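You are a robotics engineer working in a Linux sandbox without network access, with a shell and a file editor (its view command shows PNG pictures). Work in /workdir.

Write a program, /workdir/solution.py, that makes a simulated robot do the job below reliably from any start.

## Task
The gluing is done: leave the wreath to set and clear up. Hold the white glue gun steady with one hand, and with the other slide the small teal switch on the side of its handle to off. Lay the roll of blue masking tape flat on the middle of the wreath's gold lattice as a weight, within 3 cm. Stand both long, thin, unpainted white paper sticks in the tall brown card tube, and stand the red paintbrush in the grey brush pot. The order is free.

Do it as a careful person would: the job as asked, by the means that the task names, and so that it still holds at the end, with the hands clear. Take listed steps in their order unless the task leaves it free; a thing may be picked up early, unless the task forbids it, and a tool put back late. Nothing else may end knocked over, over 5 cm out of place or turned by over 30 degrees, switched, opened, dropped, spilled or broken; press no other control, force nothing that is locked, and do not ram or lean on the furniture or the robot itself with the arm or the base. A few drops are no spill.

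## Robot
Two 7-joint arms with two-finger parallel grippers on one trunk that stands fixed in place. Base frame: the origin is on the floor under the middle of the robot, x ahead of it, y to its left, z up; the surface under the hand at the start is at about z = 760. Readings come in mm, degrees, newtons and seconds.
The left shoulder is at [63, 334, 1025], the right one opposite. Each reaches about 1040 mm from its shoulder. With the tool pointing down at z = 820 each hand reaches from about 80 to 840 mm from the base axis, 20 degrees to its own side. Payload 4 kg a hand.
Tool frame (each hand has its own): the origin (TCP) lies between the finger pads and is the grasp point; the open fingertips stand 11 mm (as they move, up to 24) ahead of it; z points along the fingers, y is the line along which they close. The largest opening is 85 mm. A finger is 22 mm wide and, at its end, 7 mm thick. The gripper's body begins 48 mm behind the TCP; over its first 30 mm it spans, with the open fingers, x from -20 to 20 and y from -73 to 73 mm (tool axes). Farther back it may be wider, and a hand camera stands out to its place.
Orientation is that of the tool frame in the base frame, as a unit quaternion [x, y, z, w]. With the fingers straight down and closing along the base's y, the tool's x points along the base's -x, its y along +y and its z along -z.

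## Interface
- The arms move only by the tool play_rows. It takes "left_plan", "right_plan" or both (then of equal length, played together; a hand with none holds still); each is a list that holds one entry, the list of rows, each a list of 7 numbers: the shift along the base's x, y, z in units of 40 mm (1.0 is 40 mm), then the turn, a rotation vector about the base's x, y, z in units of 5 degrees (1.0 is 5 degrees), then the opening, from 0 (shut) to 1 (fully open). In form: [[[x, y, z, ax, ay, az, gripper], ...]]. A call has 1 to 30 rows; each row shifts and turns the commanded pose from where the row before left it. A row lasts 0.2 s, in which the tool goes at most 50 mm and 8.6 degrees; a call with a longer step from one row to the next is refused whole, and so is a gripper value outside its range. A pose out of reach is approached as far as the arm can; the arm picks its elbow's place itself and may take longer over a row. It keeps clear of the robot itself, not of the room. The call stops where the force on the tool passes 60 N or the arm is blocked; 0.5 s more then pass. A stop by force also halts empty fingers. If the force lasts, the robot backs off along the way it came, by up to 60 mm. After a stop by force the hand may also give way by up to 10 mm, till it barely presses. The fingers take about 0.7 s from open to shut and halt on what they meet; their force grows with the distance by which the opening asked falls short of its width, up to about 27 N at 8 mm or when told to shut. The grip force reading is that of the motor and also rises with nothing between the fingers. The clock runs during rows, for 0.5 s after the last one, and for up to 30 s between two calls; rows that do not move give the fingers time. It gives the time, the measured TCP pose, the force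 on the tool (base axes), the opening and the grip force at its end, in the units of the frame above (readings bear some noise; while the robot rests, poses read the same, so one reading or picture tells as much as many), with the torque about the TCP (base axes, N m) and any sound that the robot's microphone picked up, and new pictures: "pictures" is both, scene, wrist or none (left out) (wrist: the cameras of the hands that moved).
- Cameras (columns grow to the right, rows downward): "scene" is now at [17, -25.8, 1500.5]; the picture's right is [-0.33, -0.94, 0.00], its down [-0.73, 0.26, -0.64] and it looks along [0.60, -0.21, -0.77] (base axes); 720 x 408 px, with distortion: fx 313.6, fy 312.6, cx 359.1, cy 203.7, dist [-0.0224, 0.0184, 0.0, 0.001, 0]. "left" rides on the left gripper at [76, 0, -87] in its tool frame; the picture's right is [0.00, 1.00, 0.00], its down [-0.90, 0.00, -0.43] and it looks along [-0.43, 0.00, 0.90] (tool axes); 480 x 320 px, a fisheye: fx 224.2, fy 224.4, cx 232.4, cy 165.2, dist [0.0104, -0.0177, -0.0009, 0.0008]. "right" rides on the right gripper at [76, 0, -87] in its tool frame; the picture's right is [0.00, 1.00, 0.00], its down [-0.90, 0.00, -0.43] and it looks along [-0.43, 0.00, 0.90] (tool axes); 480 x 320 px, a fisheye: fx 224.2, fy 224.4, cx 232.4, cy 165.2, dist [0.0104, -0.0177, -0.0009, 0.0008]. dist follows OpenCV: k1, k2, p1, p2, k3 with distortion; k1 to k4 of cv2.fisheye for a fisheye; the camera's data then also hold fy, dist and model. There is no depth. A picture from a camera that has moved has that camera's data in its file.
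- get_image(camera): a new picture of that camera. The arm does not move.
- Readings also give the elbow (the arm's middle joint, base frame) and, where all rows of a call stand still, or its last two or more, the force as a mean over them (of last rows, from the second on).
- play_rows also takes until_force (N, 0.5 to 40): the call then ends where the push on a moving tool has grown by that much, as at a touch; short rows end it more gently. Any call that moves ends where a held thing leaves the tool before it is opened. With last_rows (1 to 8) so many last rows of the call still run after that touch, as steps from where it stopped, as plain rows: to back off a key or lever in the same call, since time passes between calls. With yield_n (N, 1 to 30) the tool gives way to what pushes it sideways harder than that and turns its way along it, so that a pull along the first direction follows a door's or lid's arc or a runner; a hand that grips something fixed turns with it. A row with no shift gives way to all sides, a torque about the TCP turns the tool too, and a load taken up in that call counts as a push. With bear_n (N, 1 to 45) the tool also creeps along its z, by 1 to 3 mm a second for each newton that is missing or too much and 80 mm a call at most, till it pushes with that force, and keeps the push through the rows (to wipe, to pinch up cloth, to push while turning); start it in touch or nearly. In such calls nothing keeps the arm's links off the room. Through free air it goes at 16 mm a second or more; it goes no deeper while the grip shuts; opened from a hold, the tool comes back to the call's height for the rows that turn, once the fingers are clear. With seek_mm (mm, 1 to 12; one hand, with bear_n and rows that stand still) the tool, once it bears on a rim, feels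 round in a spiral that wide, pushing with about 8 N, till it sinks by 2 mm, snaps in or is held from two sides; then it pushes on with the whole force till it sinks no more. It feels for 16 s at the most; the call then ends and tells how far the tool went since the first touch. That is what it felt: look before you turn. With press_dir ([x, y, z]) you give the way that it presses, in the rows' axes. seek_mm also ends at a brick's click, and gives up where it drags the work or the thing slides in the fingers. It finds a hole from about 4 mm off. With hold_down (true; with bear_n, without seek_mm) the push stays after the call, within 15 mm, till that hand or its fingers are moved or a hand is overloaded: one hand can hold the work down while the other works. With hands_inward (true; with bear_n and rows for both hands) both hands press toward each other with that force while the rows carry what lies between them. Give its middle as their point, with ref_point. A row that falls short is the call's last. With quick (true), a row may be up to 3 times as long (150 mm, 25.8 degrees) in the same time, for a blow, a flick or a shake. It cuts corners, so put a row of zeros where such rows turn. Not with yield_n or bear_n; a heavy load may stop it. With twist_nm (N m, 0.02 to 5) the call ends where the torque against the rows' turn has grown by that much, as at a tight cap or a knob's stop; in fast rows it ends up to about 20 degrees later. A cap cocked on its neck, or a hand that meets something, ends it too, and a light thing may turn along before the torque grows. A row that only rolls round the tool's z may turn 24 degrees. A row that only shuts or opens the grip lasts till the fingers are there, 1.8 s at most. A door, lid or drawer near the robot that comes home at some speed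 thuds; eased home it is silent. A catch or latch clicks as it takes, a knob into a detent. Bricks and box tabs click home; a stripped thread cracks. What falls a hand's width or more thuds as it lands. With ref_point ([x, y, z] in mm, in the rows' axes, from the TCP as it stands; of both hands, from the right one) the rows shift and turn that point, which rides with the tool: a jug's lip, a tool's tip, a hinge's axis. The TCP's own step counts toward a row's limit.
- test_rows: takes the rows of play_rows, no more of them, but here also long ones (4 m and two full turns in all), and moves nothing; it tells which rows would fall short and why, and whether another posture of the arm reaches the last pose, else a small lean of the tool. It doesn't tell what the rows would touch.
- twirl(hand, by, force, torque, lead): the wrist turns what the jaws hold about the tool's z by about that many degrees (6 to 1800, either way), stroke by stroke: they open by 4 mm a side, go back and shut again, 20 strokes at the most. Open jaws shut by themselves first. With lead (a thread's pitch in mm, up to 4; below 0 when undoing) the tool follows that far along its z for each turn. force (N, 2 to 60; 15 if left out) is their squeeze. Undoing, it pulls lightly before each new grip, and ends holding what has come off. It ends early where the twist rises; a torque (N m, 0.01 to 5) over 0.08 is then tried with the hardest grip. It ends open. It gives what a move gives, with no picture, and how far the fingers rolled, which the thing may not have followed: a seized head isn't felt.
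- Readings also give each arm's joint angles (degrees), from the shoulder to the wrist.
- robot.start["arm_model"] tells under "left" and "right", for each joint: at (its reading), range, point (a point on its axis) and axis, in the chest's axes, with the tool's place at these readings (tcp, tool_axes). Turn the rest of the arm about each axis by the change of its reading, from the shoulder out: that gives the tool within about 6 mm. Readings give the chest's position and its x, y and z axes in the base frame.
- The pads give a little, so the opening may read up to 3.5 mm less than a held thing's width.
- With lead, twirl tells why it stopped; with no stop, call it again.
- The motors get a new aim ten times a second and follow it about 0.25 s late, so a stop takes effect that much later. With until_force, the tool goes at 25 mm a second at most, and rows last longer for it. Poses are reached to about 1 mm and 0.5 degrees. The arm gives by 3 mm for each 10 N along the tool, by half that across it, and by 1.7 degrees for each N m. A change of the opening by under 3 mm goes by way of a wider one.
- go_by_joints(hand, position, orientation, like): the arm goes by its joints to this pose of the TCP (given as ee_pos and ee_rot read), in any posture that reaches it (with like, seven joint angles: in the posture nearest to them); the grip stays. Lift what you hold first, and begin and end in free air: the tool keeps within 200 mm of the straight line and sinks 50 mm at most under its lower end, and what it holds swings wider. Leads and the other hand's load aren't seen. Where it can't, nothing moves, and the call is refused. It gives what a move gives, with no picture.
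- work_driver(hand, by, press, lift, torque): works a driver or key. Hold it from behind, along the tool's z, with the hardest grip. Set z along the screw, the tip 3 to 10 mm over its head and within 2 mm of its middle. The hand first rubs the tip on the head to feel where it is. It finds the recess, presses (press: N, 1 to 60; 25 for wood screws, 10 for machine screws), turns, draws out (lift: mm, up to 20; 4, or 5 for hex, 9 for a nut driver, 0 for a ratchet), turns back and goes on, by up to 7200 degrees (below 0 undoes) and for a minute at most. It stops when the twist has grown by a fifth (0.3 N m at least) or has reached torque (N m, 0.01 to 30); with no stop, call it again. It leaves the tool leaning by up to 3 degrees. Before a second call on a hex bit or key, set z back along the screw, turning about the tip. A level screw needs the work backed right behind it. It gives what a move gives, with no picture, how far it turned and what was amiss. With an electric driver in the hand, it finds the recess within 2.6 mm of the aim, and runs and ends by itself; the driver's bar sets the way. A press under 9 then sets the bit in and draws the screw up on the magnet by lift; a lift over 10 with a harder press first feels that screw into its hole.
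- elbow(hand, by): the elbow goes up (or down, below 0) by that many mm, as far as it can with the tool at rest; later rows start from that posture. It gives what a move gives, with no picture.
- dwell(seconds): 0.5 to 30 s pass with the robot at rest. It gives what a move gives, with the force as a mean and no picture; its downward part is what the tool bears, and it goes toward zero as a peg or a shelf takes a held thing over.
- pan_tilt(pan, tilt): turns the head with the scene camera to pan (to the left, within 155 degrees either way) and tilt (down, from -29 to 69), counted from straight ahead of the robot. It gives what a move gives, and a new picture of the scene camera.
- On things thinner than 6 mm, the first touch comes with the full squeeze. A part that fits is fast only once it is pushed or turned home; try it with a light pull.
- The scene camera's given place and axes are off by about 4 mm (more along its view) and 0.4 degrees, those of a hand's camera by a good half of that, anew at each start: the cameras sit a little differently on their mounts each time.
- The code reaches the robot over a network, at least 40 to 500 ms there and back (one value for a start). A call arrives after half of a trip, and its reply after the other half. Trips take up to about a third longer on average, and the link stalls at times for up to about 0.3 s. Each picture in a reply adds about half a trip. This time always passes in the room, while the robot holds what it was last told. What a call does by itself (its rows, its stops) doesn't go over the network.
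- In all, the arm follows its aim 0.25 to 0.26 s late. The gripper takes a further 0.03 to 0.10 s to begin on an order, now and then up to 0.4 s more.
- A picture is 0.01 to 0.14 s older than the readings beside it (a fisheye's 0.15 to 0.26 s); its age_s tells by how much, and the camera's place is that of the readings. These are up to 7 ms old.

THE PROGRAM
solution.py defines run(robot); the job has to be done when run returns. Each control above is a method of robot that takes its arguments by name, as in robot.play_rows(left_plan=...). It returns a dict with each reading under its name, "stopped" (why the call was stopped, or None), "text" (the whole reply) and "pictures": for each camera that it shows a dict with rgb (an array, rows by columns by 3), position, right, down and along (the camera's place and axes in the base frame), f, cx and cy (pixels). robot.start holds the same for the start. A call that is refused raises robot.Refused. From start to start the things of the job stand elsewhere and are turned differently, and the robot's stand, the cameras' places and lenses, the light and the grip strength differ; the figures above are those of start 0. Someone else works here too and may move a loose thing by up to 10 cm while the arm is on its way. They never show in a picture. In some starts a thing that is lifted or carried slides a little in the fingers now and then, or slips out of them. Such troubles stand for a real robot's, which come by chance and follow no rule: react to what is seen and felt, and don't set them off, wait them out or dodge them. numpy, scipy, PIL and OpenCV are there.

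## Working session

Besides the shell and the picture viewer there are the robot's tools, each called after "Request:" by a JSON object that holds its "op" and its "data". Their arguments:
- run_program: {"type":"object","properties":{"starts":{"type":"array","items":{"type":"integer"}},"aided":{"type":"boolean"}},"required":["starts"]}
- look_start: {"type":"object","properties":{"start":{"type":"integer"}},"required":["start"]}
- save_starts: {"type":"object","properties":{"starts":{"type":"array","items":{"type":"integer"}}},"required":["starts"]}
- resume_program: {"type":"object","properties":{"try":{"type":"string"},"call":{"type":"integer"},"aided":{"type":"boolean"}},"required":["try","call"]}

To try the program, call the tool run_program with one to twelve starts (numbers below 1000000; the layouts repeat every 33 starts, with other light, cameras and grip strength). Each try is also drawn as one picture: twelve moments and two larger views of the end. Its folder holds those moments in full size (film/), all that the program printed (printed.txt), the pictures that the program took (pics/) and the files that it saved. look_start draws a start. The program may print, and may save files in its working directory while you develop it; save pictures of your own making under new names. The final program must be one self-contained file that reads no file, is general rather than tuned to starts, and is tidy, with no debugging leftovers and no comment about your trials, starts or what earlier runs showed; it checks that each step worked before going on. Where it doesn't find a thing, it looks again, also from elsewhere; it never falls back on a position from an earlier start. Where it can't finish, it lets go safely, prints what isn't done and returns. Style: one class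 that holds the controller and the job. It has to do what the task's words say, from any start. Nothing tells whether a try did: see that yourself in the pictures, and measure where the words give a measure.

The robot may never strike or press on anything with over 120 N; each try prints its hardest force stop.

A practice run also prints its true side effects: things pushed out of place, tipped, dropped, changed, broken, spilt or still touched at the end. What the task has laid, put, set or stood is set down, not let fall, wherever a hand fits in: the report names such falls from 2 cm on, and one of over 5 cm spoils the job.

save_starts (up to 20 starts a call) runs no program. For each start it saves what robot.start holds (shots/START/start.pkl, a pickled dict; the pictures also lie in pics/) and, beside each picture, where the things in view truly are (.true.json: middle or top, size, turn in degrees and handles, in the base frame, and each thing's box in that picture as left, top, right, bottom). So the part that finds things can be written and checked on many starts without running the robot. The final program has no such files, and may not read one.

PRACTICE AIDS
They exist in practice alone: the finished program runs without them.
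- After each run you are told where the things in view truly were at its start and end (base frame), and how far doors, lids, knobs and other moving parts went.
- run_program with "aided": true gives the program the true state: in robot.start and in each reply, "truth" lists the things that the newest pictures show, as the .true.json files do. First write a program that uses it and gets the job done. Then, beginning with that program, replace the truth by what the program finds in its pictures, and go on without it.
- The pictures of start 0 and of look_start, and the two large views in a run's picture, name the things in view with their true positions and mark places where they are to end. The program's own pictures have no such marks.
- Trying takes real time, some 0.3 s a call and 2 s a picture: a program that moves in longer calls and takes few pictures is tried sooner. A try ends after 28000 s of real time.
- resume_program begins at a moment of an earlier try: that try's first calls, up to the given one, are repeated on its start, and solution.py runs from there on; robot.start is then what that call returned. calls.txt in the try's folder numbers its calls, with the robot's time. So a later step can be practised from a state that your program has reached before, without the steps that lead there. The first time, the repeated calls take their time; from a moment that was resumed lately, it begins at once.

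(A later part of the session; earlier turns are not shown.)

```bash
cd /workdir && ls && cat final.sh mk.sh ed.py && wc -l src/*.py && cat src/e_job.py
```

```text
__pycache__
aided.py
base.py
cam0.py
cand.py
cev.py
chk.py
data.py
dev.py
dev_v1.py
ed.py
ev1.py
ev10.py
ev11.py
ev12.py
ev13.py
ev14.py
ev15.py
ev16.py
ev16b.py
ev17.py
ev18.py
ev18.sh
ev2.py
ev3.py
ev4.py
ev5.py
ev6.py
ev7.py
ev8.py
ev9.py
exp1.py
exp2.py
exp3.py
exp4.py
exp5.py
final.sh
final_v1.py
final_v2.py
kin0.py
ksim.py
ksim2.py
m1.py
m2.py
m3.py
m4.py
m5.py
m6.py
mk.sh
mont.py
movers.py
o1.txt
o2.txt
over.py
pics
plan_all.py
plan_gun.py
plan_rest.py
pots.py
recs.py
runs
shots
show.py
solution.py
src
src_v1
src_v2
src_v3
src_v4
start0
t1.py
t2.py
t3.py
t4.py
t5.py
t6.py
t7.py
t8.py
t9.py
t_draw.py
t_rods.py
tr.py
v
vis.py
#!/bin/bash
# builds the finished program from src
cd /workdir
cat $(ls src/[a-y]*_*.py | LC_ALL=C sort) | grep -v '^ *DBG' > solution.py
printf '\n\ndef run(robot):\n    WreathJob(robot).run()\n' >> solution.py
python3 -m py_compile solution.py; grep -n DBG solution.py; awk 'length>120{print FILENAME": "FNR": "length}' solution.py; wc -l solution.py
#!/bin/bash
cd /workdir; cat $(ls src/[a-y]*_*.py | LC_ALL=C sort) dev.py $1 > solution.py; python3 -m py_compile solution.py
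def sub(f,a,b):
    f='src/'+f; s=open(f).read(); assert s.count(a)==1,(f,a[:50],s.count(a)); open(f,'w').write(s.replace(a,b))
def between(f,a,b,new):
    f='src/'+f; s=open(f).read(); i=s.index(a); j=s.index(b,i); open(f,'w').write(s[:i]+new+s[j:])
   68 src/a_head.py
  119 src/b_geom.py
   84 src/bb_shapes.py
  175 src/c_vision.py
  220 src/cc_find.py
  269 src/d_ctrl.py
  469 src/e_job.py
 1404 total

    # ------------------------------------------------------------ looking

    def views(self):
        """Pictures of the table: the overview first, then with the head turned, then from the hands."""
        yield self.overview
        for y in (-380.0, 380.0):
            yield self.head_photo(np.array([520.0, y, TABLE]))
        for ahead, y, lean in ((150, -300, 7), (150, 250, 7), (310, -330, 30), (310, 250, 30)):
            hand = self.hold_camera(np.array([self.table[0, 0] + ahead, y, TABLE + 460]), (0, 180), lean)
            picture = self.photo(hand)
            self.rest()
            yield read_colours({**picture, "rgb": picture["rgb"][:int(picture["cy"]) + 22]})    # without the fingers

    def hold_camera(self, place, sides, best_lean):
        """Bring the camera of an open hand to this place, looking down; tells which hand."""
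        ways = [(side, lean) for side in sides for lean in (-10, 0, 10, 20, 30)]
        paths = [[(place - tool_axes(*way) @ HAND_CAMERA, tool_axes(*way))] for way in ways]
        penalties = [abs(lean - best_lean) / 12 for _, lean in ways]
        plans = [(self.best_posture(hand, paths, penalties, carried=hand_balls(FULL_OPENING)), hand) for hand in HANDS]
        _, hand = min((choice[0] if choice else np.inf, hand) for choice, hand in plans)
        self.grip(hand, FULL_OPENING)
        self.reach(hand, paths, penalties)
        return hand

    def look_for(self, name, finder, *hints):
        for picture in self.views():
            found = finder(picture, *hints)
            if found is not None:
                return found
        raise RuntimeError(f"no {name} is to be seen")

    def close_look(self, hand, name, finder, *hints):
        for _ in range(2):
            found = finder(self.photo(hand), *hints)
            if found is not None:
                return found
        raise RuntimeError(f"the {name} isn't where it was")

    def survey(self):
        """Look at the whole table with the hands out of the way, and note where the tall things stand."""
        self.rest()
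        self.overview = self.head_photo(np.array([560.0, 0.0, TABLE]))
        self.table = find_table(self.overview)
        for holder in HOLDER_HEIGHT:
            self.note_holder(holder, self.look_for(holder, find_holder, holder))
        self.floor = TABLE + 25

    def note_holder(self, holder, centre, tolerance=20.0):
        """Take a holder to be where it is now seen, if that is a new place; tells whether it is."""
        is_new = centre is not None and np.linalg.norm(centre - self.holders.get(holder, np.inf)) > tolerance
        if is_new:
            self.holders[holder] = centre
        return is_new

    def mouth(self, kind):
        holder = RODS[kind]["holder"]
        return self.holders[holder] + HOLDER_HEIGHT[holder] * UP

    # ------------------------------------------------------------ the glue gun

    def switch_off(self):
        self.survey()
        gun = self.look_for("glue gun", find_gun)
        self.nozzle = rod_balls(*(on_gun(gun, spot) for spot in NOZZLE), 9)
        self.grip("left", 60)
        self.grip("right", 0)
        self.slide_switch(self.hold_gun(gun))
        self.let_go()

    def plan_switch(self, gun, **scene):
        """The right hand's best way to the switch: its cost, its skew and lean, and the posture for it."""
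        ways = [(skew, lean) for skew in (-16, -8, 0, 8, 15, 22) for lean in (45, 52, 60, 66)]
        choice = self.best_posture("right", [switch_path(gun, *way) for way in ways],
                                   [abs(skew) / 15 + lean / 30 for skew, lean in ways], floor=TABLE, **scene)
        return choice and (choice[0], ways[choice[1]], choice[2])

    def plan_hold(self, gun):
        """The left hand's best way to the gun's handle among those that leave the right hand room."""
        plans = []
        for lean, roll in ((35, 0), (28, 0), (20, 0), (12, 0), (5, 0), (0, 0), (12, 8), (5, 8), (0, 8), (0, 14)):
            for flip in (0, 1):
                hold = self.best_posture("left", [handle_path(gun, flip, lean, roll)], floor=TABLE - 10)
                slide = hold and self.plan_switch(gun, other_joints=hold[3])
                if slide:
                    plans.append((hold[0] + slide[0] + flip + roll / 12 - lean / 18, (flip, lean, roll)))
        if not plans:
            raise RuntimeError("the hands have no room at the glue gun")
        return min(plans)[1]

    def hold_gun(self, gun):
        """Grip the end of the gun's handle with the left hand; tells where the gun lies."""
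        way = self.plan_hold(gun)
        self.reach("left", [handle_path(gun, *way)], floor=TABLE - 10)
        for stage, options in ((1, {}), (2, {"until_force": 5})):
            aim, gun = gun, self.close_look("left", "glue gun", find_gun)
            if np.linalg.norm(gun["switch"] - aim["switch"]) > 35 or heading(gun["angle"] - aim["angle"])[0] < 0.96:
                raise RuntimeError("the glue gun isn't where it was")
            self.glide("left", handle_path(gun, *way)[stage], **options)
        self.nozzle = rod_balls(*(on_gun(gun, spot) for spot in NOZZLE), 9)
        if not shows_trigger(self.photo("left"), gun):
            raise RuntimeError("the glue gun isn't where it was")
        if not 30 < self.grip("left", 0) < 45:
            raise RuntimeError("the left hand missed the gun's handle")
        return gun

    def slide_switch(self, gun):
        """Push the switch away from the nozzle with the lower edge of the right hand's shut fingertips."""
        plan = self.plan_switch(gun)
        if not plan:
            raise RuntimeError("the right hand has no room at the switch")
        _, way, posture = plan
        self.travel("right", posture)
        to_off = heading(gun["angle"] + 90)
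        for stroke in (17, 20, 23, None):
            switch = self.close_look("right", "switch", find_dot, "teal", on_gun(gun, [0, 3, SWITCH_TOP - 1]), 4, 0.9)
            dark_lamp = find_dot(self.photo("right"), "light", on_gun(gun, LAMP), 2.5, -0.3)
            if dark_lamp is not None and (switch - dark_lamp) @ to_off + LAMP[1] > SWITCH_TRAVEL / 2:
                return
            if stroke is None:
                raise RuntimeError("the switch doesn't go to off")
            clear, over_handle, _ = switch_path({**gun, "switch": switch}, *way)
            self.glide("right", over_handle, speed=80)
            if self.touch("right", -16 * UP, speed=8):
                self.play("right", 1.3 * UP)
                self.touch("right", stroke * to_off, force=5, speed=10)
            self.play("right", 5 * UP - 4 * to_off)
            self.glide("right", clear)

    # ------------------------------------------------------------ the tape

    def weight_lattice(self):
        """Lay the tape on the lattice, until it is seen to lie on the middle."""
        for _ in range(4):
            self.survey()
            middle = self.look_for("wreath", find_wreath)
            tape = self.look_for("tape", find_tape, middle)
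            if self.tape_is_laid and np.linalg.norm(tape - middle) < 18:
                return
            self.tape_is_laid = False
            hand, lean, side = self.take_tape(tape, middle)
            self.lay_tape(hand, middle, lean, side)
            self.tape_is_laid = True
        raise RuntimeError("the tape doesn't come to lie on the middle")

    def plan_pinch(self, hand, centre, lean, side, **scene):
        """The best posture above the roll at this place, among the directions that the arm may take."""
        facing = bearing(centre - self.arms[hand]["point"][1])
        paths = [way_down(tape_pinch(centre, facing + skew, lean, side), 95) for skew in range(-40, 41, 10)]
        return self.best_posture(hand, paths, [5 * self.failures(path) for path in paths], floor=TABLE - 25, **scene)

    def plan_tape(self, tape, middle):
        """The hand, its lean and the side of the roll that suit both taking and laying it, and the posture."""
        plans, empty = [], hand_balls(55)
        for hand, lean, side in itertools.product(HANDS, (25, 33, 40, 46, 52), (1, -1)):
            take = self.plan_pinch(hand, tape, lean, side, carried=empty)
            lay = take and self.plan_pinch(hand, middle, lean, side, start=take[2], carried=empty)
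            if lay:
                plans.append((take[0] + lay[0] + lean / 20, hand, lean, side, take[2]))
        if not plans:
            raise RuntimeError("the tape is out of reach")
        return min(plans, key=lambda plan: plan[0])[1:]

    def take_tape(self, tape, middle):
        """Pinch the roll's wall and lift it; tells the hand, its lean and the side."""
        for _ in range(4):
            self.rest()
            hand, lean, side, posture = self.plan_tape(tape, middle)
            self.grip(hand, 55)
            self.travel(hand, posture)
            aim, tape = tape, self.close_look(hand, "tape", follow_tape, tape)
            path = way_down(tape_pinch(tape, bearing(self.pose(hand)[1][:, 0]), lean, side), 95)
            if np.linalg.norm(tape - aim) < 45 and self.best_posture(hand, [path], floor=TABLE - 25):
                break
        else:
            raise RuntimeError("the tape doesn't stay where it is seen")
        short = self.go_down(hand, path)
        if np.linalg.norm((self.close_look(hand, "tape", follow_tape, tape) - tape)[:2]) > 9:
            raise RuntimeError("the tape isn't where it was")
        if short > 12 or not 12 < self.grip(hand, 0) < 32:
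            self.failed_grips.append(path[-1][0])
            raise RuntimeError("the fingers don't get round the tape's wall")
        position, axes = self.pose(hand)
        ring = circle(tape[None] + TAPE_HEIGHT / 2 * UP, 42, 8)[0][0]
        self.lift(hand, np.column_stack([(ring - position) @ axes, np.full(len(ring), 22)]))
        return hand, lean, side

    def lay_tape(self, hand, middle, lean, side):
        choice = self.plan_pinch(hand, middle, lean, side)
        if not choice:
            raise RuntimeError("the lattice is out of reach")
        self.travel(hand, choice[2])
        middle = self.close_look(hand, "wreath", find_wreath, middle)
        self.check_load(hand)
        pose = tape_pinch(middle, bearing(self.pose(hand)[1][:, 0]), lean, side)
        self.glide(hand, shifted(pose, 35 * UP), speed=80)
        landed = self.touch(hand, -55 * UP, force=2.5)
        self.check_load(hand)
        if not landed:
            raise RuntimeError("the tape met no lattice")
        self.release(hand, 50)
        self.glide(hand, shifted(pose, 95 * UP), speed=100)

    # ------------------------------------------------------------ the brush and the sticks

    def stand_rods(self, kind):
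        """Stand the rods of this kind in their holder, until all are seen in it and none is seen lying."""
        count = RODS[kind]["count"]
        for _ in range(count + 4):
            self.survey()
            rods = find_rods(self.overview, kind, self.table, self.mouth(kind)) or []
            if kind in self.unchecked or len(rods) + len(self.leaning[kind]) < count:
                self.look_into(kind)
            missing = count - len(self.leaning[kind])
            if not rods and not missing:
                return
            mouth = self.mouth(kind) if self.leaning[kind] else None
            rods = rods or self.look_for(kind, find_rods, kind, self.table, mouth)
            hand, rod = self.hover_over(kind, rods[:max(missing, 1)])
            if hand is None:
                self.draw_out(kind, rod)
            else:
                self.take_rod(hand, kind, rod)
                self.set_rod(hand, kind)
        raise RuntimeError(f"a {kind} doesn't stay in its holder")

    def look_into(self, kind):
        """Look down into the holder with a hand's camera, and note the rods that stand in it."""
        holder = RODS[kind]["holder"]
        hand = self.hold_camera(self.holders[holder] + (RODS[kind]["length"] + 175) * UP, range(0, 360, 30), 10)
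        found = self.close_look(hand, holder, find_standing, kind, self.holders[holder])
        self.holders[holder], self.leaning[kind] = found
        self.unchecked.discard(kind)
        self.rest()

    def stand_paths(self, kind, swing):
        """The ways into the holder, and how to judge postures for them."""
        holder, mouth = RODS[kind]["holder"], self.mouth(kind)
        centre, others = self.holders[holder], self.leaning[kind]
        facings = [facing for facing in range(-180, 180, 15) if abs(heading(facing - bearing(centre))[1]) > 0.5
                   and all(heading(facing - other)[0] > 0.3 for other in others)]
        watch = np.array([centre + 10 * UP, (centre + mouth) / 2, mouth, mouth + 40 * UP,
                          mouth + RODS[kind]["held"] / 2 * UP])
        scene = {"watch": watch, "floor": TABLE, "carried": hand_balls(30), "ignore": holder}
        return [stand_path(kind, centre, facing, swing, others) for facing in facings], scene

    def plan_pick(self, hand, path):
        """The best posture for this way to a lying rod, or None; also where the fingers have failed before."""
        if self.failures(path[:3]):
            return None
        return self.best_posture(hand, [path], floor=TABLE - 25, carried=hand_balls(30))

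    def plan_rod(self, kind, rods):
        """The hand and the rod that go best together; a stick may be stood on either end. The hand may be None."""
        plans = [(np.inf, None, rods[0])]
        paths, scene = self.stand_paths(kind, 0.0)
        for hand, rod, order in itertools.product(HANDS, rods, (1, -1) if kind == "stick" else (1,)):
            path = pick_path(rod[::order], RODS[kind]["held"])
            take = self.plan_pick(hand, path)
            put = take and self.best_posture(hand, paths, start=take[2], **scene)
            if put:
                crowded = any(np.linalg.norm(np.linspace(*other, 60) - path[-1][0], axis=1).min() < 50
                              for other in rods if other is not rod)
                overhangs = rod[::order][1, 0] < self.table[0, 0] + 25
                plans.append((take[0] + put[0] + 2 * crowded + 3 * overhangs, hand, rod[::order]))
        return min(plans, key=lambda plan: plan[0])[1:]

    def hover_over(self, kind, rods):
        """Bring a hand over a rod, whose place its camera corrects. Tells the hand, if any can take it, and the rod."""
        held = RODS[kind]["held"]
        hand, rod = self.plan_rod(kind, rods)
        for _ in range(6):
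            if hand is None:
                return None, rod
            self.grip(hand, 30)
            self.reach(hand, [pick_path(rod, held)], floor=TABLE - 25)
            aim, rod = rod, self.close_look(hand, kind, follow_rod, kind, rod)
            if not self.plan_pick(hand, pick_path(rod, held)):
                self.rest()
                hand, rod = self.plan_rod(kind, [rod])
            elif np.linalg.norm(rod - aim, axis=1).max() < 40:
                return hand, rod
        raise RuntimeError(f"the {kind} doesn't stay where it is seen")

    def pinch_rod(self, hand, kind, path):
        """Go down until the fingertips touch the table, and shut them on the rod."""
        short = self.go_down(hand, path, beyond=8)
        width = self.grip(hand, 0)
        if not 2 < width < 2 * RODS[kind]["radius"] + 1.8:
            if short > 12 or width > EMPTY:
                self.failed_grips.append(path[-1][0])
            raise RuntimeError(f"the fingers missed the {kind}")

    def take_rod(self, hand, kind, rod):
        spec = RODS[kind]
        self.pinch_rod(hand, kind, pick_path(rod, spec["held"]))
        self.lift(hand, held_rod(kind, spec["held"]))
        for shift in (20 * UP + 15 * self.pose(hand)[1][:, 1], None):       # against another ground, if need be
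            stands_out = held_top(self.photo(hand), self.pose(hand))
            self.check_load(hand)
            if -35 < stands_out - (spec["length"] - spec["held"]) < 29:
                return
            if shift is None:
                if kind == "stick":                                # its other end may be easier to see
                    self.failed_grips.append(self.taken_at[hand][0])
                raise RuntimeError(f"the {kind} is held at the wrong place")
            self.glide(hand, shifted(self.pose(hand), shift))

    def freer_places(self, kind, rod):
        """Shifts that take a lying rod clear of the holders, best those toward the table's free front part."""
        shifts = [length * heading(angle) for length in (70, 110, 160) for angle in range(0, 360, 30)]
        shifts.sort(key=lambda shift: np.abs((rod + shift)[:, 0] - self.table[0, 0] - 170).max()
                    + np.linalg.norm(shift) / 3)
        for shift in shifts:
            ends = (rod + shift)[:, :2]
            sweep = np.linspace(np.linspace(*rod, 40), np.linspace(*rod, 40) + shift, 12)
            gaps = self.gaps("left", sweep, RODS[kind]["radius"]).min(1)
            if (np.all((ends > self.table[:, 0] + 40) & (ends < self.table[:, 1] - 40)) and gaps[-1] > 30
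                    and gaps.min() > min(10, gaps[0] - 1) and self.plan_rod(kind, [rod + shift])[0]):
                yield shift

    def draw_out(self, kind, rod):
        """Take a rod that can't be gripped at its proper place somewhere else, and lay it where there is room."""
        places = np.linspace(30, RODS[kind]["length"] - 30, 7)
        for shift in self.freer_places(kind, rod):
            plans = []
            for hand, order, held in itertools.product(HANDS, (1, -1), places):
                path = pick_path(rod[::order], held)
                path += [shifted(path[-1], 15 * UP + share * shift) for share in (0.5, 1)] + [shifted(path[0], shift)]
                choice = self.plan_pick(hand, path)
                if choice:
                    plans.append((choice[0] + abs(held - places[3]) / 100, hand, rod[::order], held, path, choice[2]))
            if plans:
                break
        else:
            raise RuntimeError(f"the {kind} is out of reach")
        _, hand, ends, held, path, posture = min(plans, key=lambda plan: plan[0])
        self.grip(hand, 30)
        self.travel(hand, posture)
        aside = self.close_look(hand, kind, rod_aside, kind, ends, held)
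        path = [shifted(pose, aside) for pose in path]
        self.pinch_rod(hand, kind, path[:3])
        self.load[hand], self.taken_at[hand] = held_rod(kind, held), self.pose(hand)
        self.glide(hand, shifted(path[2], 15 * UP))
        self.move(hand, path[4], until_force=3)
        self.touch(hand, -23 * UP)
        self.release(hand, 30)
        self.glide(hand, shifted(self.pose(hand), 120 * UP))

    def enter_holder(self, hand, kind):
        """Bring the held rod's foot into the mouth, watching both from the head. Tells the way that is taken."""
        holder, swing = RODS[kind]["holder"], 0.0
        for _ in range(5):
            paths, scene = self.stand_paths(kind, swing)
            path = paths[self.reach(hand, paths, **scene)]
            for pose in path[:2]:
                blocked = self.move(hand, pose, until_force=3)
                picture = self.head_photo(self.mouth(kind) + 60 * UP)
                if not self.holds(hand):
                    return path
                moved = self.note_holder(holder, find_holder(picture, holder, self.holders[holder]))
                seen = held_swing(picture, kind, self.pose(hand))
                swung = seen is not None and np.radians(abs(seen - swing)) * RODS[kind]["held"] > 9
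                if swung:
                    swing, self.load[hand] = seen, held_rod(kind, RODS[kind]["held"], seen)
                if blocked or moved or swung:
                    break
            else:
                return path
            self.glide(hand, path[0], speed=80)
        raise RuntimeError(f"the {kind} doesn't find the {holder}'s mouth")

    def set_rod(self, hand, kind):
        """Lower the held rod until its foot lands, and let it go. One that slips out here may have fallen in."""
        above, _, deep, leaned = self.enter_holder(hand, kind)[:4]
        stopped = (not self.holds(hand) or self.move(hand, deep, until_force=3)
                   or self.move(hand, leaned, until_force=3) or self.touch(hand, -70 * UP))
        if self.holds(hand) and (not stopped or self.pose(hand)[0][2] > deep[0][2] + 15):
            self.glide(hand, self.pose(hand) if stopped else deep, speed=60)
            self.glide(hand, above, speed=80)
            raise RuntimeError(f"the {kind} doesn't reach the {RODS[kind]['holder']}'s bottom")
        self.release(hand, 24)
        self.unchecked.add(kind)
        for pose in way_out(kind, self.pose(hand)):
            self.glide(hand, pose, speed=80)

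    # ------------------------------------------------------------ holding and letting go

    def failures(self, path):
        """How often the fingers have failed where this way down ends."""
        return sum(np.linalg.norm(path[-1][0] - spot) < 25 for spot in self.failed_grips)

    def go_down(self, hand, path, beyond=0.0):
        """Follow a way down, and just clear what the fingers touch on it. Tells how far above its end they are."""
        self.glide(hand, path[0])
        if self.move(hand, shifted(path[-1], 15 * UP), until_force=3) or self.touch(hand, -(15 + beyond) * UP):
            self.play(hand, 1.2 * UP)
        return self.pose(hand)[0][2] - path[-1][0][2]

    def lift(self, hand, load):
        """Raise what the hand has gripped. From near the table's edge it is first taken inward, if there is room."""
        start = self.taken_at[hand] = self.pose(hand)
        self.load[hand] = load
        inward = np.clip(140 - self.inset(hand, self.joints(hand)[None])[0], 0, 110) * heading(0)
        for shift in (inward, inward / 2):
            path = [shifted(start, rise * UP + part * shift) for rise, part in ((20, 0), (25, 0.5), (30, 1), (115, 1))]
            if shift[0] > 15 and self.best_posture(hand, [path], floor=TABLE - 25):
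                break
        else:
            path = [shifted(start, 115 * UP)]
        for pose in path:
            self.glide(hand, pose, speed=100)
        self.check_load(hand)

    def holds(self, hand):
        if self.state[hand + "_grasp_force"] < 8:                  # the fingers may be on their way
            self.call("dwell", seconds=0.5)
        return self.width(hand) > EMPTY

    def check_load(self, hand):
        if not self.holds(hand):
            raise RuntimeError(f"the {hand} hand has lost what it held")

    def release(self, hand, opening):
        self.grip(hand, opening)
        self.load[hand] = NO_BALLS

    def put_back(self, hand):
        """Set what the hand carries down where it came from."""
        pose = self.taken_at[hand]
        if np.linalg.norm((self.pose(hand)[0] - pose[0])[:2]) > 30:
            self.play(hand, max(0, TABLE + 140 - self.pose(hand)[0][2]) * UP)
            self.reach(hand, [way_down(pose, 115)[:2]], floor=TABLE - 25, carried=hand_balls(30))
        self.move(hand, shifted(pose, -5 * UP), until_force=2.5)

    def let_go(self):
        """Set down what a hand still carries, and draw both hands clear of the table."""
        for hand in reversed(HANDS):
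            if len(self.load[hand]) and self.width(hand) > EMPTY:
                self.put_back(hand)
            if len(self.load[hand]) or self.opening[hand] == 0 and self.width(hand) > EMPTY:
                self.release(hand, min(FULL_OPENING, self.width(hand) + 22))
            position, axes = self.pose(hand)
            if position[2] < TABLE + 110:
                self.play(hand, 40 * UP, speed=80)
                self.play(hand, 20 * UP - 65 * axes[:, 2])

    # ------------------------------------------------------------ the job

    def attempt(self, step, *arguments):
        """Do a step, beginning it anew with free hands where it goes wrong; tells whether it is done."""
        for _ in range(10):
            try:
                self.let_go()
                step(*arguments)
                return True
            except (RuntimeError, self.robot.Refused) as trouble:
                print(f"{step.__name__}: {trouble}")
        return False

    def run(self):
        done = {"switch the glue gun off": self.attempt(self.switch_off)}
        self.attempt(self.weight_lattice)
        done["stand the brush in the pot"] = self.attempt(self.stand_rods, "brush")
        done["stand both sticks in the tube"] = self.attempt(self.stand_rods, "stick")
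        done["lay the tape on the lattice"] = self.attempt(self.weight_lattice)     # it has to lie there still
        done["take the hands away"] = self.attempt(self.rest)
        undone = [part for part, is_done in done.items() if not is_done]
        print("Not done: " + "; ".join(undone) if undone else "All done.")
```

```bash
cd /workdir && cat src/a_head.py src/b_geom.py src/bb_shapes.py src/d_ctrl.py
```

```text
"""Clear up after gluing a wreath: switch the glue gun off, weight the lattice with the tape,
stand the red brush in its pot and the two paper sticks in the card tube.

Lengths are in mm and angles in degrees, in the robot's base frame. A pose is a pair of a position
and a matrix whose columns are the tool's axes.
"""
import functools
import itertools

import cv2
import numpy as np
from scipy import ndimage
from scipy.sparse import csgraph
from scipy.spatial import distance
from scipy.spatial.transform import Rotation

HANDS = ("left", "right")
UP = np.array([0.0, 0.0, 1.0])
LEVEL = np.eye(3)[:2]
TABLE = 760.0

# The arms and hands. For planning they are covered with balls.
UPPER_ARM, FOREARM, WRIST_TO_TCP = 421.0, 314.4, 309.5
ARMS_LENGTH = 900.0                     # nothing is picked up farther from the robot's middle
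FULL_OPENING, EMPTY = 85.0, 1.5         # fingers that are closer than EMPTY hold nothing
FINGERTIP = 24.0                        # how far the shut fingertips stand ahead of the TCP
FINGER_WIDTH = 22.0
HAND_CAMERA = np.array([76.0, 0.0, -87.0])
LINK_BALLS = [(1, 3, 7, 54.0), (3, 5, 6, 52.0), (5, 6, 3, 48.0)]    # joint, joint, balls, radius
HAND_BALLS = np.array([                                             # x, y, z, radius in the tool frame
    [0, 0, -108, 44], [0, 20, -66, 24], [0, -20, -66, 24], [78, 0, -92, 24], [-46, 0, -92, 31],
    [55, 25, -155, 30], [55, -25, -155, 30]], float)
NO_BALLS = np.empty((0, 4))
HEAD = np.array([0.0, 0.0, 1500.0])
TRUNK_BALLS = np.array([[0, 0, z, 60] for z in range(760, 1440, 50)] + [[*HEAD, 140]], float)

# The room that the arms keep to, and how they travel in it.
SIDE_LIMIT, FRONT_LIMIT, CEILING = 950.0, 1050.0, 1620.0
JARS = np.array([770.0, 440.0, TABLE + 190])            # the far left corner, which jars and bottles take up
REACH = ((150.0, 1100.0), (-820.0, 820.0))              # the bounds of x and y within which things are looked for
LEG_LIMITS = np.array([35, 30, 45, 35, 60, 45, 100.0])  # the most that each joint turns in one leg of a way
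JOINT_MARGIN, TRAVEL_GAP = 6.0, 35.0

# The glue gun's parts, in its own frame (see on_gun).
SWITCH_TOP, SWITCH_TRAVEL = TABLE + 34.5, 7.0
HANDLE_GRIP = np.array([-71.0, 16.0, TABLE + 23])
HANDLE_BEARING = -13.0                                  # up the handle
TRIGGER = np.array([[15, -25], [-15, -13], [-38, -18], [-38, -30], [-10, -32], [8, -45], [15, -45]], float)
TRIGGER_TOP, TRIGGER_DEPTH = TABLE + 24, 12.0
CONE, LAMP = np.array([32.0, -119.0, TABLE + 22]), np.array([38.0, -20.0, TABLE + 39])
NOZZLE = np.array([[32.0, -98.0, TABLE + 19], [31.0, -122.0, TABLE + 19]])

# The other things of the job.
TAPE_OUTER, TAPE_INNER, TAPE_HEIGHT = 56.0, 38.0, 25.0
LATTICE_TOP, WREATH_RADIUS = TABLE + 28, 158.5
HOLDER_RADIUS = 40.0
HOLDER_HEIGHT = {"tube": 220.0, "pot": 98.0}
ROD_DEPTH = 20.5                                        # how far ahead of the TCP a held rod lies
# held: from the foot to the grip; foot, lean: how far behind the holder's middle it is set, and how steeply;
# clear: the least score of a sure match from close by; layer, contrast: how it stands out in a picture
RODS = {
    "brush": {"count": 1, "length": 225.0, "radius": 4.5, "held": 150.0, "holder": "pot",
              "foot": 18.0, "lean": 21.0, "clear": 0.9, "layer": "red", "contrast": 0.9},
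    "stick": {"count": 2, "length": 408.0, "radius": 3.0, "held": 338.0, "holder": "tube",
              "foot": 14.0, "lean": 7.5, "clear": 0.38, "layer": "light", "contrast": 0.06},
}
# The colours of things: the logarithms of red over green and of blue over green.
TINTS = {"tan": (0.16, -0.33), "blue": (-0.25, 0.36), "teal": (-0.26, 0.02), "red": (0.42, -0.02)}


# ---------------------------------------------------------------- geometry and the arms' kinematics

def unit(vector):
    return vector / (np.linalg.norm(vector, axis=-1, keepdims=True) + 1e-12)


def heading(angle):
    """The level unit vector at this angle from the base's x."""
    return np.array([np.cos(np.radians(angle)), np.sin(np.radians(angle)), 0.0])


def bearing(vector):
    return np.degrees(np.arctan2(vector[1], vector[0]))


def turn(axis, angle):
    return Rotation.from_rotvec(np.radians(angle) * np.asarray(axis, float)).as_matrix()


def at_height(point, z):
    return np.array([point[0], point[1], z], float)


def tool_axes(camera_side, lean=0.0):
    """Fingers down, the hand camera toward camera_side; then the fingers lean toward that side."""
    x = heading(camera_side)
    y = np.cross(-UP, x)
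    return turn(y, lean) @ np.column_stack([x, y, -UP])


def shifted(pose, shift):
    return pose[0] + shift, pose[1]


def finger_balls(opening):
    """Balls over both fingers and their links, which draw back as they open."""
    share = opening / FULL_OPENING
    tip, half = FINGERTIP - 13 * share ** 3, opening / 2
    joint, knuckle = np.array([half + 20, tip - 51]), np.array([51 + 7 * share, -63 - 24 * share])
    outline = [(half + 2, tip - 11, 13), (half + 7, tip - 32, 15), (*joint, 16), (*(joint + knuckle) / 2, 16),
               (*knuckle, 16)]
    return np.array([[0, side * y, z, radius] for side in (1, -1) for y, z, radius in outline])


def hand_balls(opening):
    return np.vstack([HAND_BALLS, finger_balls(opening)])


def rod_balls(start, end, radius):
    count = int(np.linalg.norm(end - start) / radius) + 2
    return np.column_stack([np.linspace(start, end, count), np.full(count, radius)])


def cross_matrix(v):
    return np.array([[0, -v[2], v[1]], [v[2], 0, -v[0]], [-v[1], v[0], 0]])


def forward(arm, joints):
    """For rows of joint angles: each joint's point and axis, the TCP and the tool's axes."""
    joints = np.atleast_2d(joints)
    spin = np.tile(np.eye(3), (len(joints), 1, 1))
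    shift = np.tile(arm["chest"], (len(joints), 1))
    points, axes = [], []
    for point, axis, angle in zip(arm["point"], unit(arm["axis"]), np.radians(joints - arm["at"]).T):
        points.append(spin @ point + shift)
        axes.append(spin @ axis)
        k = cross_matrix(axis)
        spin = spin @ (np.eye(3) + np.sin(angle)[:, None, None] * k + (1 - np.cos(angle))[:, None, None] * (k @ k))
        shift = points[-1] - spin @ point
    return np.stack(points, 1), np.stack(axes, 1), spin @ arm["tcp"] + shift, spin @ arm["tool_axes"].T


def converge(arm, joints, position, axes, rounds=6):
    """Take rows of joint angles to their poses by the least motion; also tells which got there."""
    for done in range(rounds + 1):
        points, hinges, tcp, tool = forward(arm, joints)
        twist = Rotation.from_matrix(axes @ tool.transpose(0, 2, 1)).as_rotvec()
        error = np.hstack([(position - tcp) / 300, twist])
        if done == rounds:
            return joints, np.linalg.norm(error, axis=1) < 0.003
        jacobian = np.concatenate([np.cross(hinges, tcp[:, None] - points) / 300, hinges], 2)
        normal = jacobian.transpose(0, 2, 1) @ jacobian + 1e-3 * np.eye(6)
        step = np.degrees(jacobian @ np.linalg.solve(normal, error[..., None]))[..., 0]
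        joints = joints + step / np.maximum(1, np.abs(step).max(1, keepdims=True) / 20)


def postures(arm, pose):
    """Rough joint angles for a pose, for elbows all the way from inward over up to outward."""
    points, hinges, _, straight_tool = (part[0] for part in forward(arm, np.zeros(7)))
    sense = np.sign(hinges.sum(1))
    span = pose[0] - WRIST_TO_TCP * pose[1][:, 2] - points[1]
    length = np.linalg.norm(span)
    if not 250 < length < UPPER_ARM + FOREARM - 4:
        return np.empty((0, 7))
    along = (UPPER_ARM ** 2 - FOREARM ** 2 + length ** 2) / (2 * length)
    side = unit(np.cross(span, UP))
    swivel = np.radians(np.arange(-82.0, 83.0, 15.0))[:, None]
    out = np.cos(swivel) * unit(np.cross(side, span)) + np.sin(swivel) * side
    elbow = along * unit(span) + np.sqrt(UPPER_ARM ** 2 - along ** 2) * out
    upper, fore = unit(elbow), unit(span - elbow)
    hinge = unit(np.cross(upper, fore))
    upper_frame, fore_frame = (np.stack([np.cross(hinge, link), hinge, link], 2) for link in (upper, fore))
    wrist = fore_frame.transpose(0, 2, 1) @ pose[1] @ straight_tool.T
    joints = np.column_stack([Rotation.from_matrix(upper_frame).as_euler("ZYZ", degrees=True),
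                              np.degrees(np.arccos((upper * fore).sum(1))),
                              Rotation.from_matrix(wrist).as_euler("ZYZ", degrees=True)])
    flipped = joints * [1, 1, 1, 1, 1, -1, 1] + [0, 0, 0, 0, 180, 0, 180]
    return (np.vstack([joints, flipped]) * sense + 180) % 360 - 180


def arm_balls(arm, joints, carried):
    """Balls that cover the arm's links, then those carried in the tool frame: centres and radii."""
    points, _, tcp, tool = forward(arm, joints)
    centres = [np.linspace(points[:, a], points[:, b], count + 1, axis=1)[:, 1:] for a, b, count, _ in LINK_BALLS]
    centres.append(tcp[:, None] + carried[:, :3] @ tool.transpose(0, 2, 1))
    radii = [np.full(count, radius) for _, _, count, radius in LINK_BALLS] + [carried[:, 3]]
    return np.concatenate(centres, 1), np.concatenate(radii)


# ---------------------------------------------------------------- the ways of the tool

def on_gun(gun, spot):
    """A spot given in the gun's frame: from the switch toward the barrel, away from the nozzle, and its z."""
    return at_height(gun["switch"], 0) + turn(UP, gun["angle"]) @ spot


def handle_path(gun, flip, lean, roll):
    """The way to a grip on the end of the gun's handle, leaning and rolled away from the other hand."""
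    up_handle = gun["angle"] + HANDLE_BEARING
    axes = turn(heading(up_handle), -roll) @ tool_axes(up_handle + 180 * flip, -lean if flip else lean)
    tips_below = np.abs(axes[2]) @ [FINGER_WIDTH / 2, 26, FINGERTIP - 1]
    grip = at_height(on_gun(gun, HANDLE_GRIP), TABLE + 3 + tips_below)
    return [(grip - back * axes[:, 2], axes) for back in (110, 50, 0)]


def switch_path(gun, skew, lean):
    """The way of the shut fingertips' lower edge to just above the handle, and on over the switch."""
    axes = tool_axes(gun["angle"] + 90 - skew, lean)
    return [(on_gun(gun, [0, along, SWITCH_TOP + 6]) - axes @ [-FINGER_WIDTH / 2, 0, FINGERTIP + back], axes)
            for along, back in ((-10, 65), (-10, 0), (8, 0))]


def tape_pinch(centre, facing, lean, side):
    """The pose that pinches the wall of the roll lying on centre, on its left (side 1) or right (-1)."""
    axes = tool_axes(facing, lean)
    wall = (TAPE_OUTER + TAPE_INNER) / 2 - 2
    lowest_edge = centre + 5 * UP + side * wall * heading(facing + 90) + (lean - 38) / 2.5 * heading(facing)
    return lowest_edge - axes @ [-FINGER_WIDTH / 2, 0, FINGERTIP], axes


def way_down(pose, height):
    return [shifted(pose, share * height * UP) for share in (1, 0.5, 0)]


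def pick_path(rod, held):
    """The way down to a lying rod (foot, top), this far from its foot, with the hand camera toward its top."""
    along = unit(rod[1] - rod[0])
    return way_down((at_height(rod[0] + held * along, TABLE + FINGERTIP), tool_axes(bearing(along))), 120)


def stand_path(kind, centre, facing, swing, others):
    """The way of a held rod into its holder, ending with the hand drawn back.

    swing is the angle by which it has turned in the fingers.
    The rod goes in upright, beside any that is there already, and is then leaned away from the hand.
    """
    spec, depth = RODS[kind], HOLDER_HEIGHT[RODS[kind]["holder"]]
    if others:
        aside = heading(others[0] + 90)
        entry = centre + 12 * aside * (-1 if aside @ heading(facing) > 0 else 1)
        foot, last_lean = entry, spec["lean"] / 2
    else:
        entry, foot, last_lean = centre, centre - spec["foot"] * heading(facing), spec["lean"]
    path = []
    for spot, rise, lean in ((entry, depth + 45, 0), (entry, depth - 35, 0), (entry, 45, 0),
                             (foot, 30, last_lean), (foot, 0, last_lean)):
        along_rod = tool_axes(facing, 90 - lean)[:, 0]
        axes = tool_axes(facing, 90 - lean + swing)
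        path.append((spot + rise * UP + spec["held"] * along_rod - ROD_DEPTH * axes[:, 2], axes))
    return path + way_out(kind, path[-1])


def way_out(kind, pose):
    """The way of the empty hand from a holder: back, then up over whatever stands in it."""
    back = shifted(pose, 25 * UP - 70 * heading(bearing(pose[1][:, 2])))
    over = resting_rod(kind, TABLE * UP, 0)[1][2] + 60
    return [back, shifted(back, max(0, over - back[0][2]) * UP)]


def resting_rod(kind, centre, facing):
    """Both ends of the part of a rod that stands out of its holder, leaning toward facing."""
    spec = RODS[kind]
    foot = centre - (spec["foot"] + 6) * heading(facing)
    rim = centre + (HOLDER_RADIUS - 6) * heading(facing) + HOLDER_HEIGHT[spec["holder"]] * UP
    return rim, foot + spec["length"] * unit(rim - foot)


def held_rod(kind, held, swing=0.0):
    """Balls round a rod that is held this far from its foot, in the tool frame."""
    along = turn([0, 1, 0], -swing)[:, 0]
    return rod_balls(*(ROD_DEPTH * UP + end * along for end in (-held, RODS[kind]["length"] - held)), 12)


class WreathJob:
    """The controller of both arms and the head, and the job that they do."""

    def __init__(self, robot):
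        self.robot = robot
        self.state = dict(robot.start)
        chest = np.array(self.state["chest position"], float)
        self.arms = {hand: {"chest": chest, **{key: np.array(value, float) for key, value in model.items()}}
                     for hand, model in self.state["arm_model"].items()}
        self.opening = {hand: FULL_OPENING for hand in HANDS}
        self.load = {hand: NO_BALLS for hand in HANDS}             # balls round what a hand holds
        self.taken_at = {}                                         # hand: the pose in which it took its load
        self.failed_grips = []                                     # places where the fingers met something else
        self.resting = set()                                       # the hands that are out of the way
        self.random = np.random.default_rng(0)
        self.floor = TABLE + 220                                   # until the table has been looked at
        self.overview = self.table = None                          # the newest picture of the table, its bounds
        self.nozzle = NO_BALLS                                     # balls round the hot end of the gun
        self.holders = {}                                          # tube, pot: where it stands
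        self.tape_is_laid = False
        self.leaning = {kind: [] for kind in RODS}                 # for each rod seen in its holder, its facing
        self.unchecked = set()                                     # kinds of rod let go since, which may lean any way

    # ------------------------------------------------------------ controller

    def call(self, control, **arguments):
        reply = getattr(self.robot, control)(**arguments)
        self.state.update(reply)
        return reply

    def pose(self, hand):
        return (np.array(self.state[hand + "_ee_pos"], float),
                Rotation.from_quat(self.state[hand + "_ee_rot"]).as_matrix())

    def joints(self, hand):
        return np.array(self.state[hand + "_joint angles"], float)

    def width(self, hand):
        return self.state[hand + "_gripper_width"]

    def play(self, hand, shift=(0, 0, 0), spin=(0, 0, 0), speed=150.0, rows=1, **options):
        """Shift and turn the tool evenly, at this speed in mm/s. Tells why it stopped, or None."""
        shift, spin = np.asarray(shift, float), np.asarray(spin, float)
        rows = max(rows, int(np.ceil(max(np.linalg.norm(shift) / (0.2 * speed), np.linalg.norm(spin) / 5))))
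        row = [*map(float, shift / rows / 40), *map(float, spin / rows / 5), self.opening[hand] / FULL_OPENING]
        for first in range(0, rows, 30):
            reply = self.call("play_rows", **{hand + "_plan": [[row] * min(30, rows - first)]}, **options)
            if reply["stopped"]:
                return reply["stopped"]
        return None

    def move(self, hand, pose, **options):
        """Go straight to a pose. Tells why the tool stopped, or None."""
        position, axes = self.pose(hand)
        spin = Rotation.from_matrix(pose[1] @ axes.T).as_rotvec(degrees=True)
        return self.play(hand, pose[0] - position, spin, **options)

    def grip(self, hand, opening):
        """Set the fingers and give them time; tells the width that they came to."""
        self.opening[hand] = opening
        self.play(hand, rows=3)
        return self.width(hand)

    def photo(self, camera):
        if camera != "scene":
            self.call("dwell", seconds=0.5)
        return read_colours(self.call("get_image", camera=camera)["pictures"][camera])

    def head_photo(self, target):
        offset = target - HEAD
        tilt = np.degrees(np.arctan2(-offset[2], np.hypot(*offset[:2])))
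        self.call("pan_tilt", pan=float(bearing(offset)), tilt=float(np.clip(tilt, -25, 68)))
        return self.photo("scene")

    # ------------------------------------------------------------ planning

    def carried(self, hand):
        return np.vstack([hand_balls(self.opening[hand]), self.load[hand]])

    def gaps(self, hand, centres, radii, ignore=None, other_joints=None):
        """How far these balls are from the tall things, the nozzle, the trunk and the other arm."""
        other = HANDS[hand == "left"]
        other_joints = self.joints(other) if other_joints is None else other_joints
        other_centres, other_radii = arm_balls(self.arms[other], other_joints, self.carried(other))
        rods = [rod_balls(*resting_rod(kind, self.holders[RODS[kind]["holder"]], facing), 20)
                for kind, facings in self.leaning.items()
                for facing in (range(0, 360, 30) if kind in self.unchecked else facings)]
        fixed = np.vstack([TRUNK_BALLS, self.nozzle, np.column_stack([other_centres[0], other_radii]), *rods])
        points = centres.reshape(-1, 3)
        nearest = (distance.cdist(points, fixed[:, :3]) - fixed[:, 3]).min(1)
        for holder, centre in self.holders.items():
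            if holder != ignore:
                aside = np.linalg.norm(points[:, :2] - centre[:2], axis=1) - HOLDER_RADIUS
                above = points[:, 2] - centre[2] - HOLDER_HEIGHT[holder]
                nearest = np.minimum(nearest, np.hypot(np.maximum(aside, 0), np.maximum(above, 0)) - 3)
        return nearest.reshape(len(centres), -1) - radii

    def link_clearance(self, hand, joints):
        return self.gaps(hand, *arm_balls(self.arms[hand], joints, NO_BALLS)).min(1)

    def clearance(self, hand, joints, carried=None, floor=None, **scene):
        """For rows of joint angles, the least gap of the arm and what it carries to anything else."""
        carried = self.carried(hand) if carried is None else carried
        centres, radii = arm_balls(self.arms[hand], joints, carried)
        x, y, z = np.moveaxis(centres, -1, 0)
        bounds = [z - (self.floor if floor is None else floor), CEILING - z, SIDE_LIMIT - np.abs(y), FRONT_LIMIT - x,
                  ((centres - JARS) * [-1, -1, 1]).max(2)]
        outer = np.minimum(self.gaps(hand, centres, radii, **scene), np.min(bounds, 0) - radii).min(1)
        own, tool = slice(0, LINK_BALLS[0][2] + 2), slice(-len(carried), None)
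        apart = np.linalg.norm(centres[:, own, None] - centres[:, None, tool], axis=3)
        return np.minimum(outer, (apart - radii[own, None] - radii[tool]).min((1, 2)))

    def joint_room(self, hand, joints):
        low, high = self.arms[hand]["range"].T
        return np.minimum(joints - low, high - joints).min(1)

    def elbow_is_high(self, hand, joints):
        """Whether the elbow is as high as the arm wants it: it won't take postures with a lower one."""
        heights = forward(self.arms[hand], joints)[0][..., 2]
        return heights[:, 3] > np.minimum(heights[:, 5] - 20, 1335)

    def hidden_share(self, hand, joints, spots):
        """For rows of joint angles, the share of these spots that the arm hides from the head camera."""
        centres, radii = arm_balls(self.arms[hand], joints, HAND_BALLS)
        rays, offsets = spots - HEAD, centres - HEAD
        along = np.clip(offsets @ rays.T / (rays ** 2).sum(1), 0, 1)
        misses = np.linalg.norm(offsets[:, :, None] - along[..., None] * rays, axis=3)
        return (misses < radii[:, None] + 25).any(1).mean(1)

    def best_posture(self, hand, paths, penalties=None, start=None, watch=None, **scene):
        """Choose among tool paths (lists of poses, as many in each) and the postures to begin them in.

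        Gives the cost, the path's index and the first and last joint angles, or None. The spots in watch
        should stay in the head camera's view at the first pose.
        """
        arm = self.arms[hand]
        seeds = [postures(arm, path[0]) for path in paths]
        owner = np.repeat(np.arange(len(paths)), [len(seed) for seed in seeds])
        joints = first = np.vstack(seeds)
        room, gap = np.full((2, len(joints)), np.inf)
        for stage in range(len(paths[0])):
            if not len(joints):
                return None
            position, axes = (np.array([path[stage][part] for path in paths])[owner] for part in (0, 1))
            joints, reached = converge(arm, joints, position, axes)
            first = first if stage else joints
            room = np.minimum(room, self.joint_room(hand, joints))
            gap = np.minimum(gap, self.clearance(hand, joints, **scene))
            keep = reached & (room > JOINT_MARGIN) & (gap > 0) & self.elbow_is_high(hand, first)
            joints, first, owner, room, gap = joints[keep], first[keep], owner[keep], room[keep], gap[keep]
        if not len(joints):
            return None
        travel = np.linalg.norm(first - (self.joints(hand) if start is None else start), axis=1)
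        cost = travel / 130 + np.abs(joints - first).max(1) / 60
        cost += 3 * np.exp(-(room - JOINT_MARGIN) / 10) + 4 * np.exp(-gap / 20) + 6 * np.exp(-gap / 6)
        cost += 2 * np.exp(-np.abs(first[:, 5]) / 12) + 1.5 * (first[:, 5] < 0)     # a straight or flipped wrist
        cost += 2 * np.exp(-(self.link_clearance(hand, first) - 30) / 35)
        if penalties is not None:
            cost += np.asarray(penalties)[owner]
        if watch is not None:
            cost += 12 * self.hidden_share(hand, first, watch)
        best = np.argmin(cost)
        return cost[best], owner[best], first[best], joints[best]

    def inset(self, hand, joints):
        """For rows of joint angles, how far the middle of the hand's load is inside the table's edges."""
        if not len(self.load[hand]):
            return np.full(len(joints), np.inf)
        _, _, tcp, tool = forward(self.arms[hand], joints)
        middle = (tcp + tool @ self.load[hand][:, :3].mean(0))[:, :2]
        return np.minimum(middle - self.table[:, 0], self.table[:, 1] - middle).min(1)

    def route(self, hand, goal):
        """Joint angles to pass on a clear way to the goal: the shortest through a net of random postures.

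        A load is carried over the table wherever that can be done.
        """
        ends = np.array([self.joints(hand), goal])
        low, high = self.arms[hand]["range"].T
        measures = [(measure, measure(hand, ends)) for measure in (self.clearance, self.inset)]

        def free(joints):       # less is asked near an end that is itself tight
            relief = 0.7 * distance.cdist(joints, ends, "chebyshev") - 4
            return np.all([measure(hand, joints) >= np.minimum(least, (at_ends + relief).min(1))
                           for (measure, at_ends), least in zip(measures, (TRAVEL_GAP, edge_gap))], 0)

        @functools.cache
        def clear(a, b):
            return free(np.linspace(net[a], net[b], int(np.abs(net[b] - net[a]).max() / 3) + 2)).all()

        for spread, edge_gap in ((14, 140), (25, 120), (25, 80), (40, 40), (25, -np.inf), (55, -np.inf)):
            vias = ends[0] + self.random.uniform(-0.1, 1.1, (600, 1)) * (goal - ends[0])
            vias = np.clip(vias + self.random.normal(0, spread, vias.shape), low + JOINT_MARGIN, high - JOINT_MARGIN)
            usable = free(vias) & (self.clearance(hand, vias) > TRAVEL_GAP + 5) & self.elbow_is_high(hand, vias)
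            net = np.vstack([ends, vias[usable][:120]])
            lengths = distance.cdist(net, net) ** 1.4
            lengths[0, 1] = lengths[1, 0] = 1
            clear.cache_clear()
            for _ in range(300):
                onward = csgraph.dijkstra(lengths, indices=1, return_predecessors=True)[1]
                way = [0]
                while onward[way[-1]] >= 0:
                    way.append(onward[way[-1]])
                if way[-1] != 1:
                    break
                blocked = [(a, b) for a, b in zip(way, way[1:]) if not clear(a, b)]
                if not blocked:
                    corners = [0]
                    while corners[-1] != 1:
                        corners.append(next(b for b in reversed(way) if clear(corners[-1], b)))
                    return list(net[corners[1:]])
                for a, b in blocked:
                    lengths[a, b] = lengths[b, a] = np.inf
        raise RuntimeError(f"no clear way for the {hand} arm")

    def travel(self, hand, goal):
        """Take the arm through free air to these joint angles, in short legs."""
        self.resting.discard(hand)
        corners = self.route(hand, goal)
        for _ in range(40):
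            way = corners[0] - self.joints(hand)
            legs = int(np.max(np.abs(way) / LEG_LIMITS)) + 1
            joints = self.joints(hand) + way / legs
            _, _, tcp, tool = forward(self.arms[hand], [joints, joints - 0.6 * way / legs])
            try:
                reply = self.call("go_by_joints", hand=hand, position=tcp[0].tolist(), like=joints.tolist(),
                                  orientation=Rotation.from_matrix(tool[0]).as_quat().tolist())
            except self.robot.Refused:                             # go a part of the leg in a straight line
                self.glide(hand, (tcp[1], tool[1]))
                corners = self.route(hand, goal)
                continue
            if reply["stopped"]:
                raise RuntimeError(f"the {hand} arm was stopped: {reply['stopped']}")
            if legs == 1:
                corners.pop(0)
            if not corners:
                return
            if np.abs(self.joints(hand) - joints).max() > 12:
                corners = self.route(hand, goal)
        raise RuntimeError(f"the {hand} arm doesn't get where it should")

    def reach(self, hand, paths, penalties=None, **scene):
        """Travel to the beginning of the best of these tool paths, and tell which that is."""
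        choice = self.best_posture(hand, paths, penalties, **scene)
        if choice is None:
            raise RuntimeError(f"the {hand} arm has no posture for its next step")
        self.travel(hand, choice[2])
        return choice[1]

    def rest(self):
        """Hold the hands high and to their sides, out of the head camera's view of the table."""
        for hand, side in sorted(zip(HANDS, (1, -1)), key=lambda entry: entry[0] == "left"):
            if hand not in self.resting:
                self.reach(hand, [[(np.array([420.0, side * 620.0, 1270.0]), tool_axes(camera_side, lean))]
                                  for camera_side in range(0, 360, 45) for lean in (-20, 0, 20)])
                self.resting.add(hand)

    def touch(self, hand, shift, force=2.0, speed=15.0):
        """Go on by this shift until something is felt; tells whether it was."""
        return self.play(hand, shift, speed=speed, until_force=force) is not None

    def glide(self, hand, pose, **options):
        """Go straight to a pose, where nothing should be in the way."""
        stopped = self.move(hand, pose, **options)
        if stopped:
            raise RuntimeError(f"the {hand} hand was stopped: {stopped}")
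```

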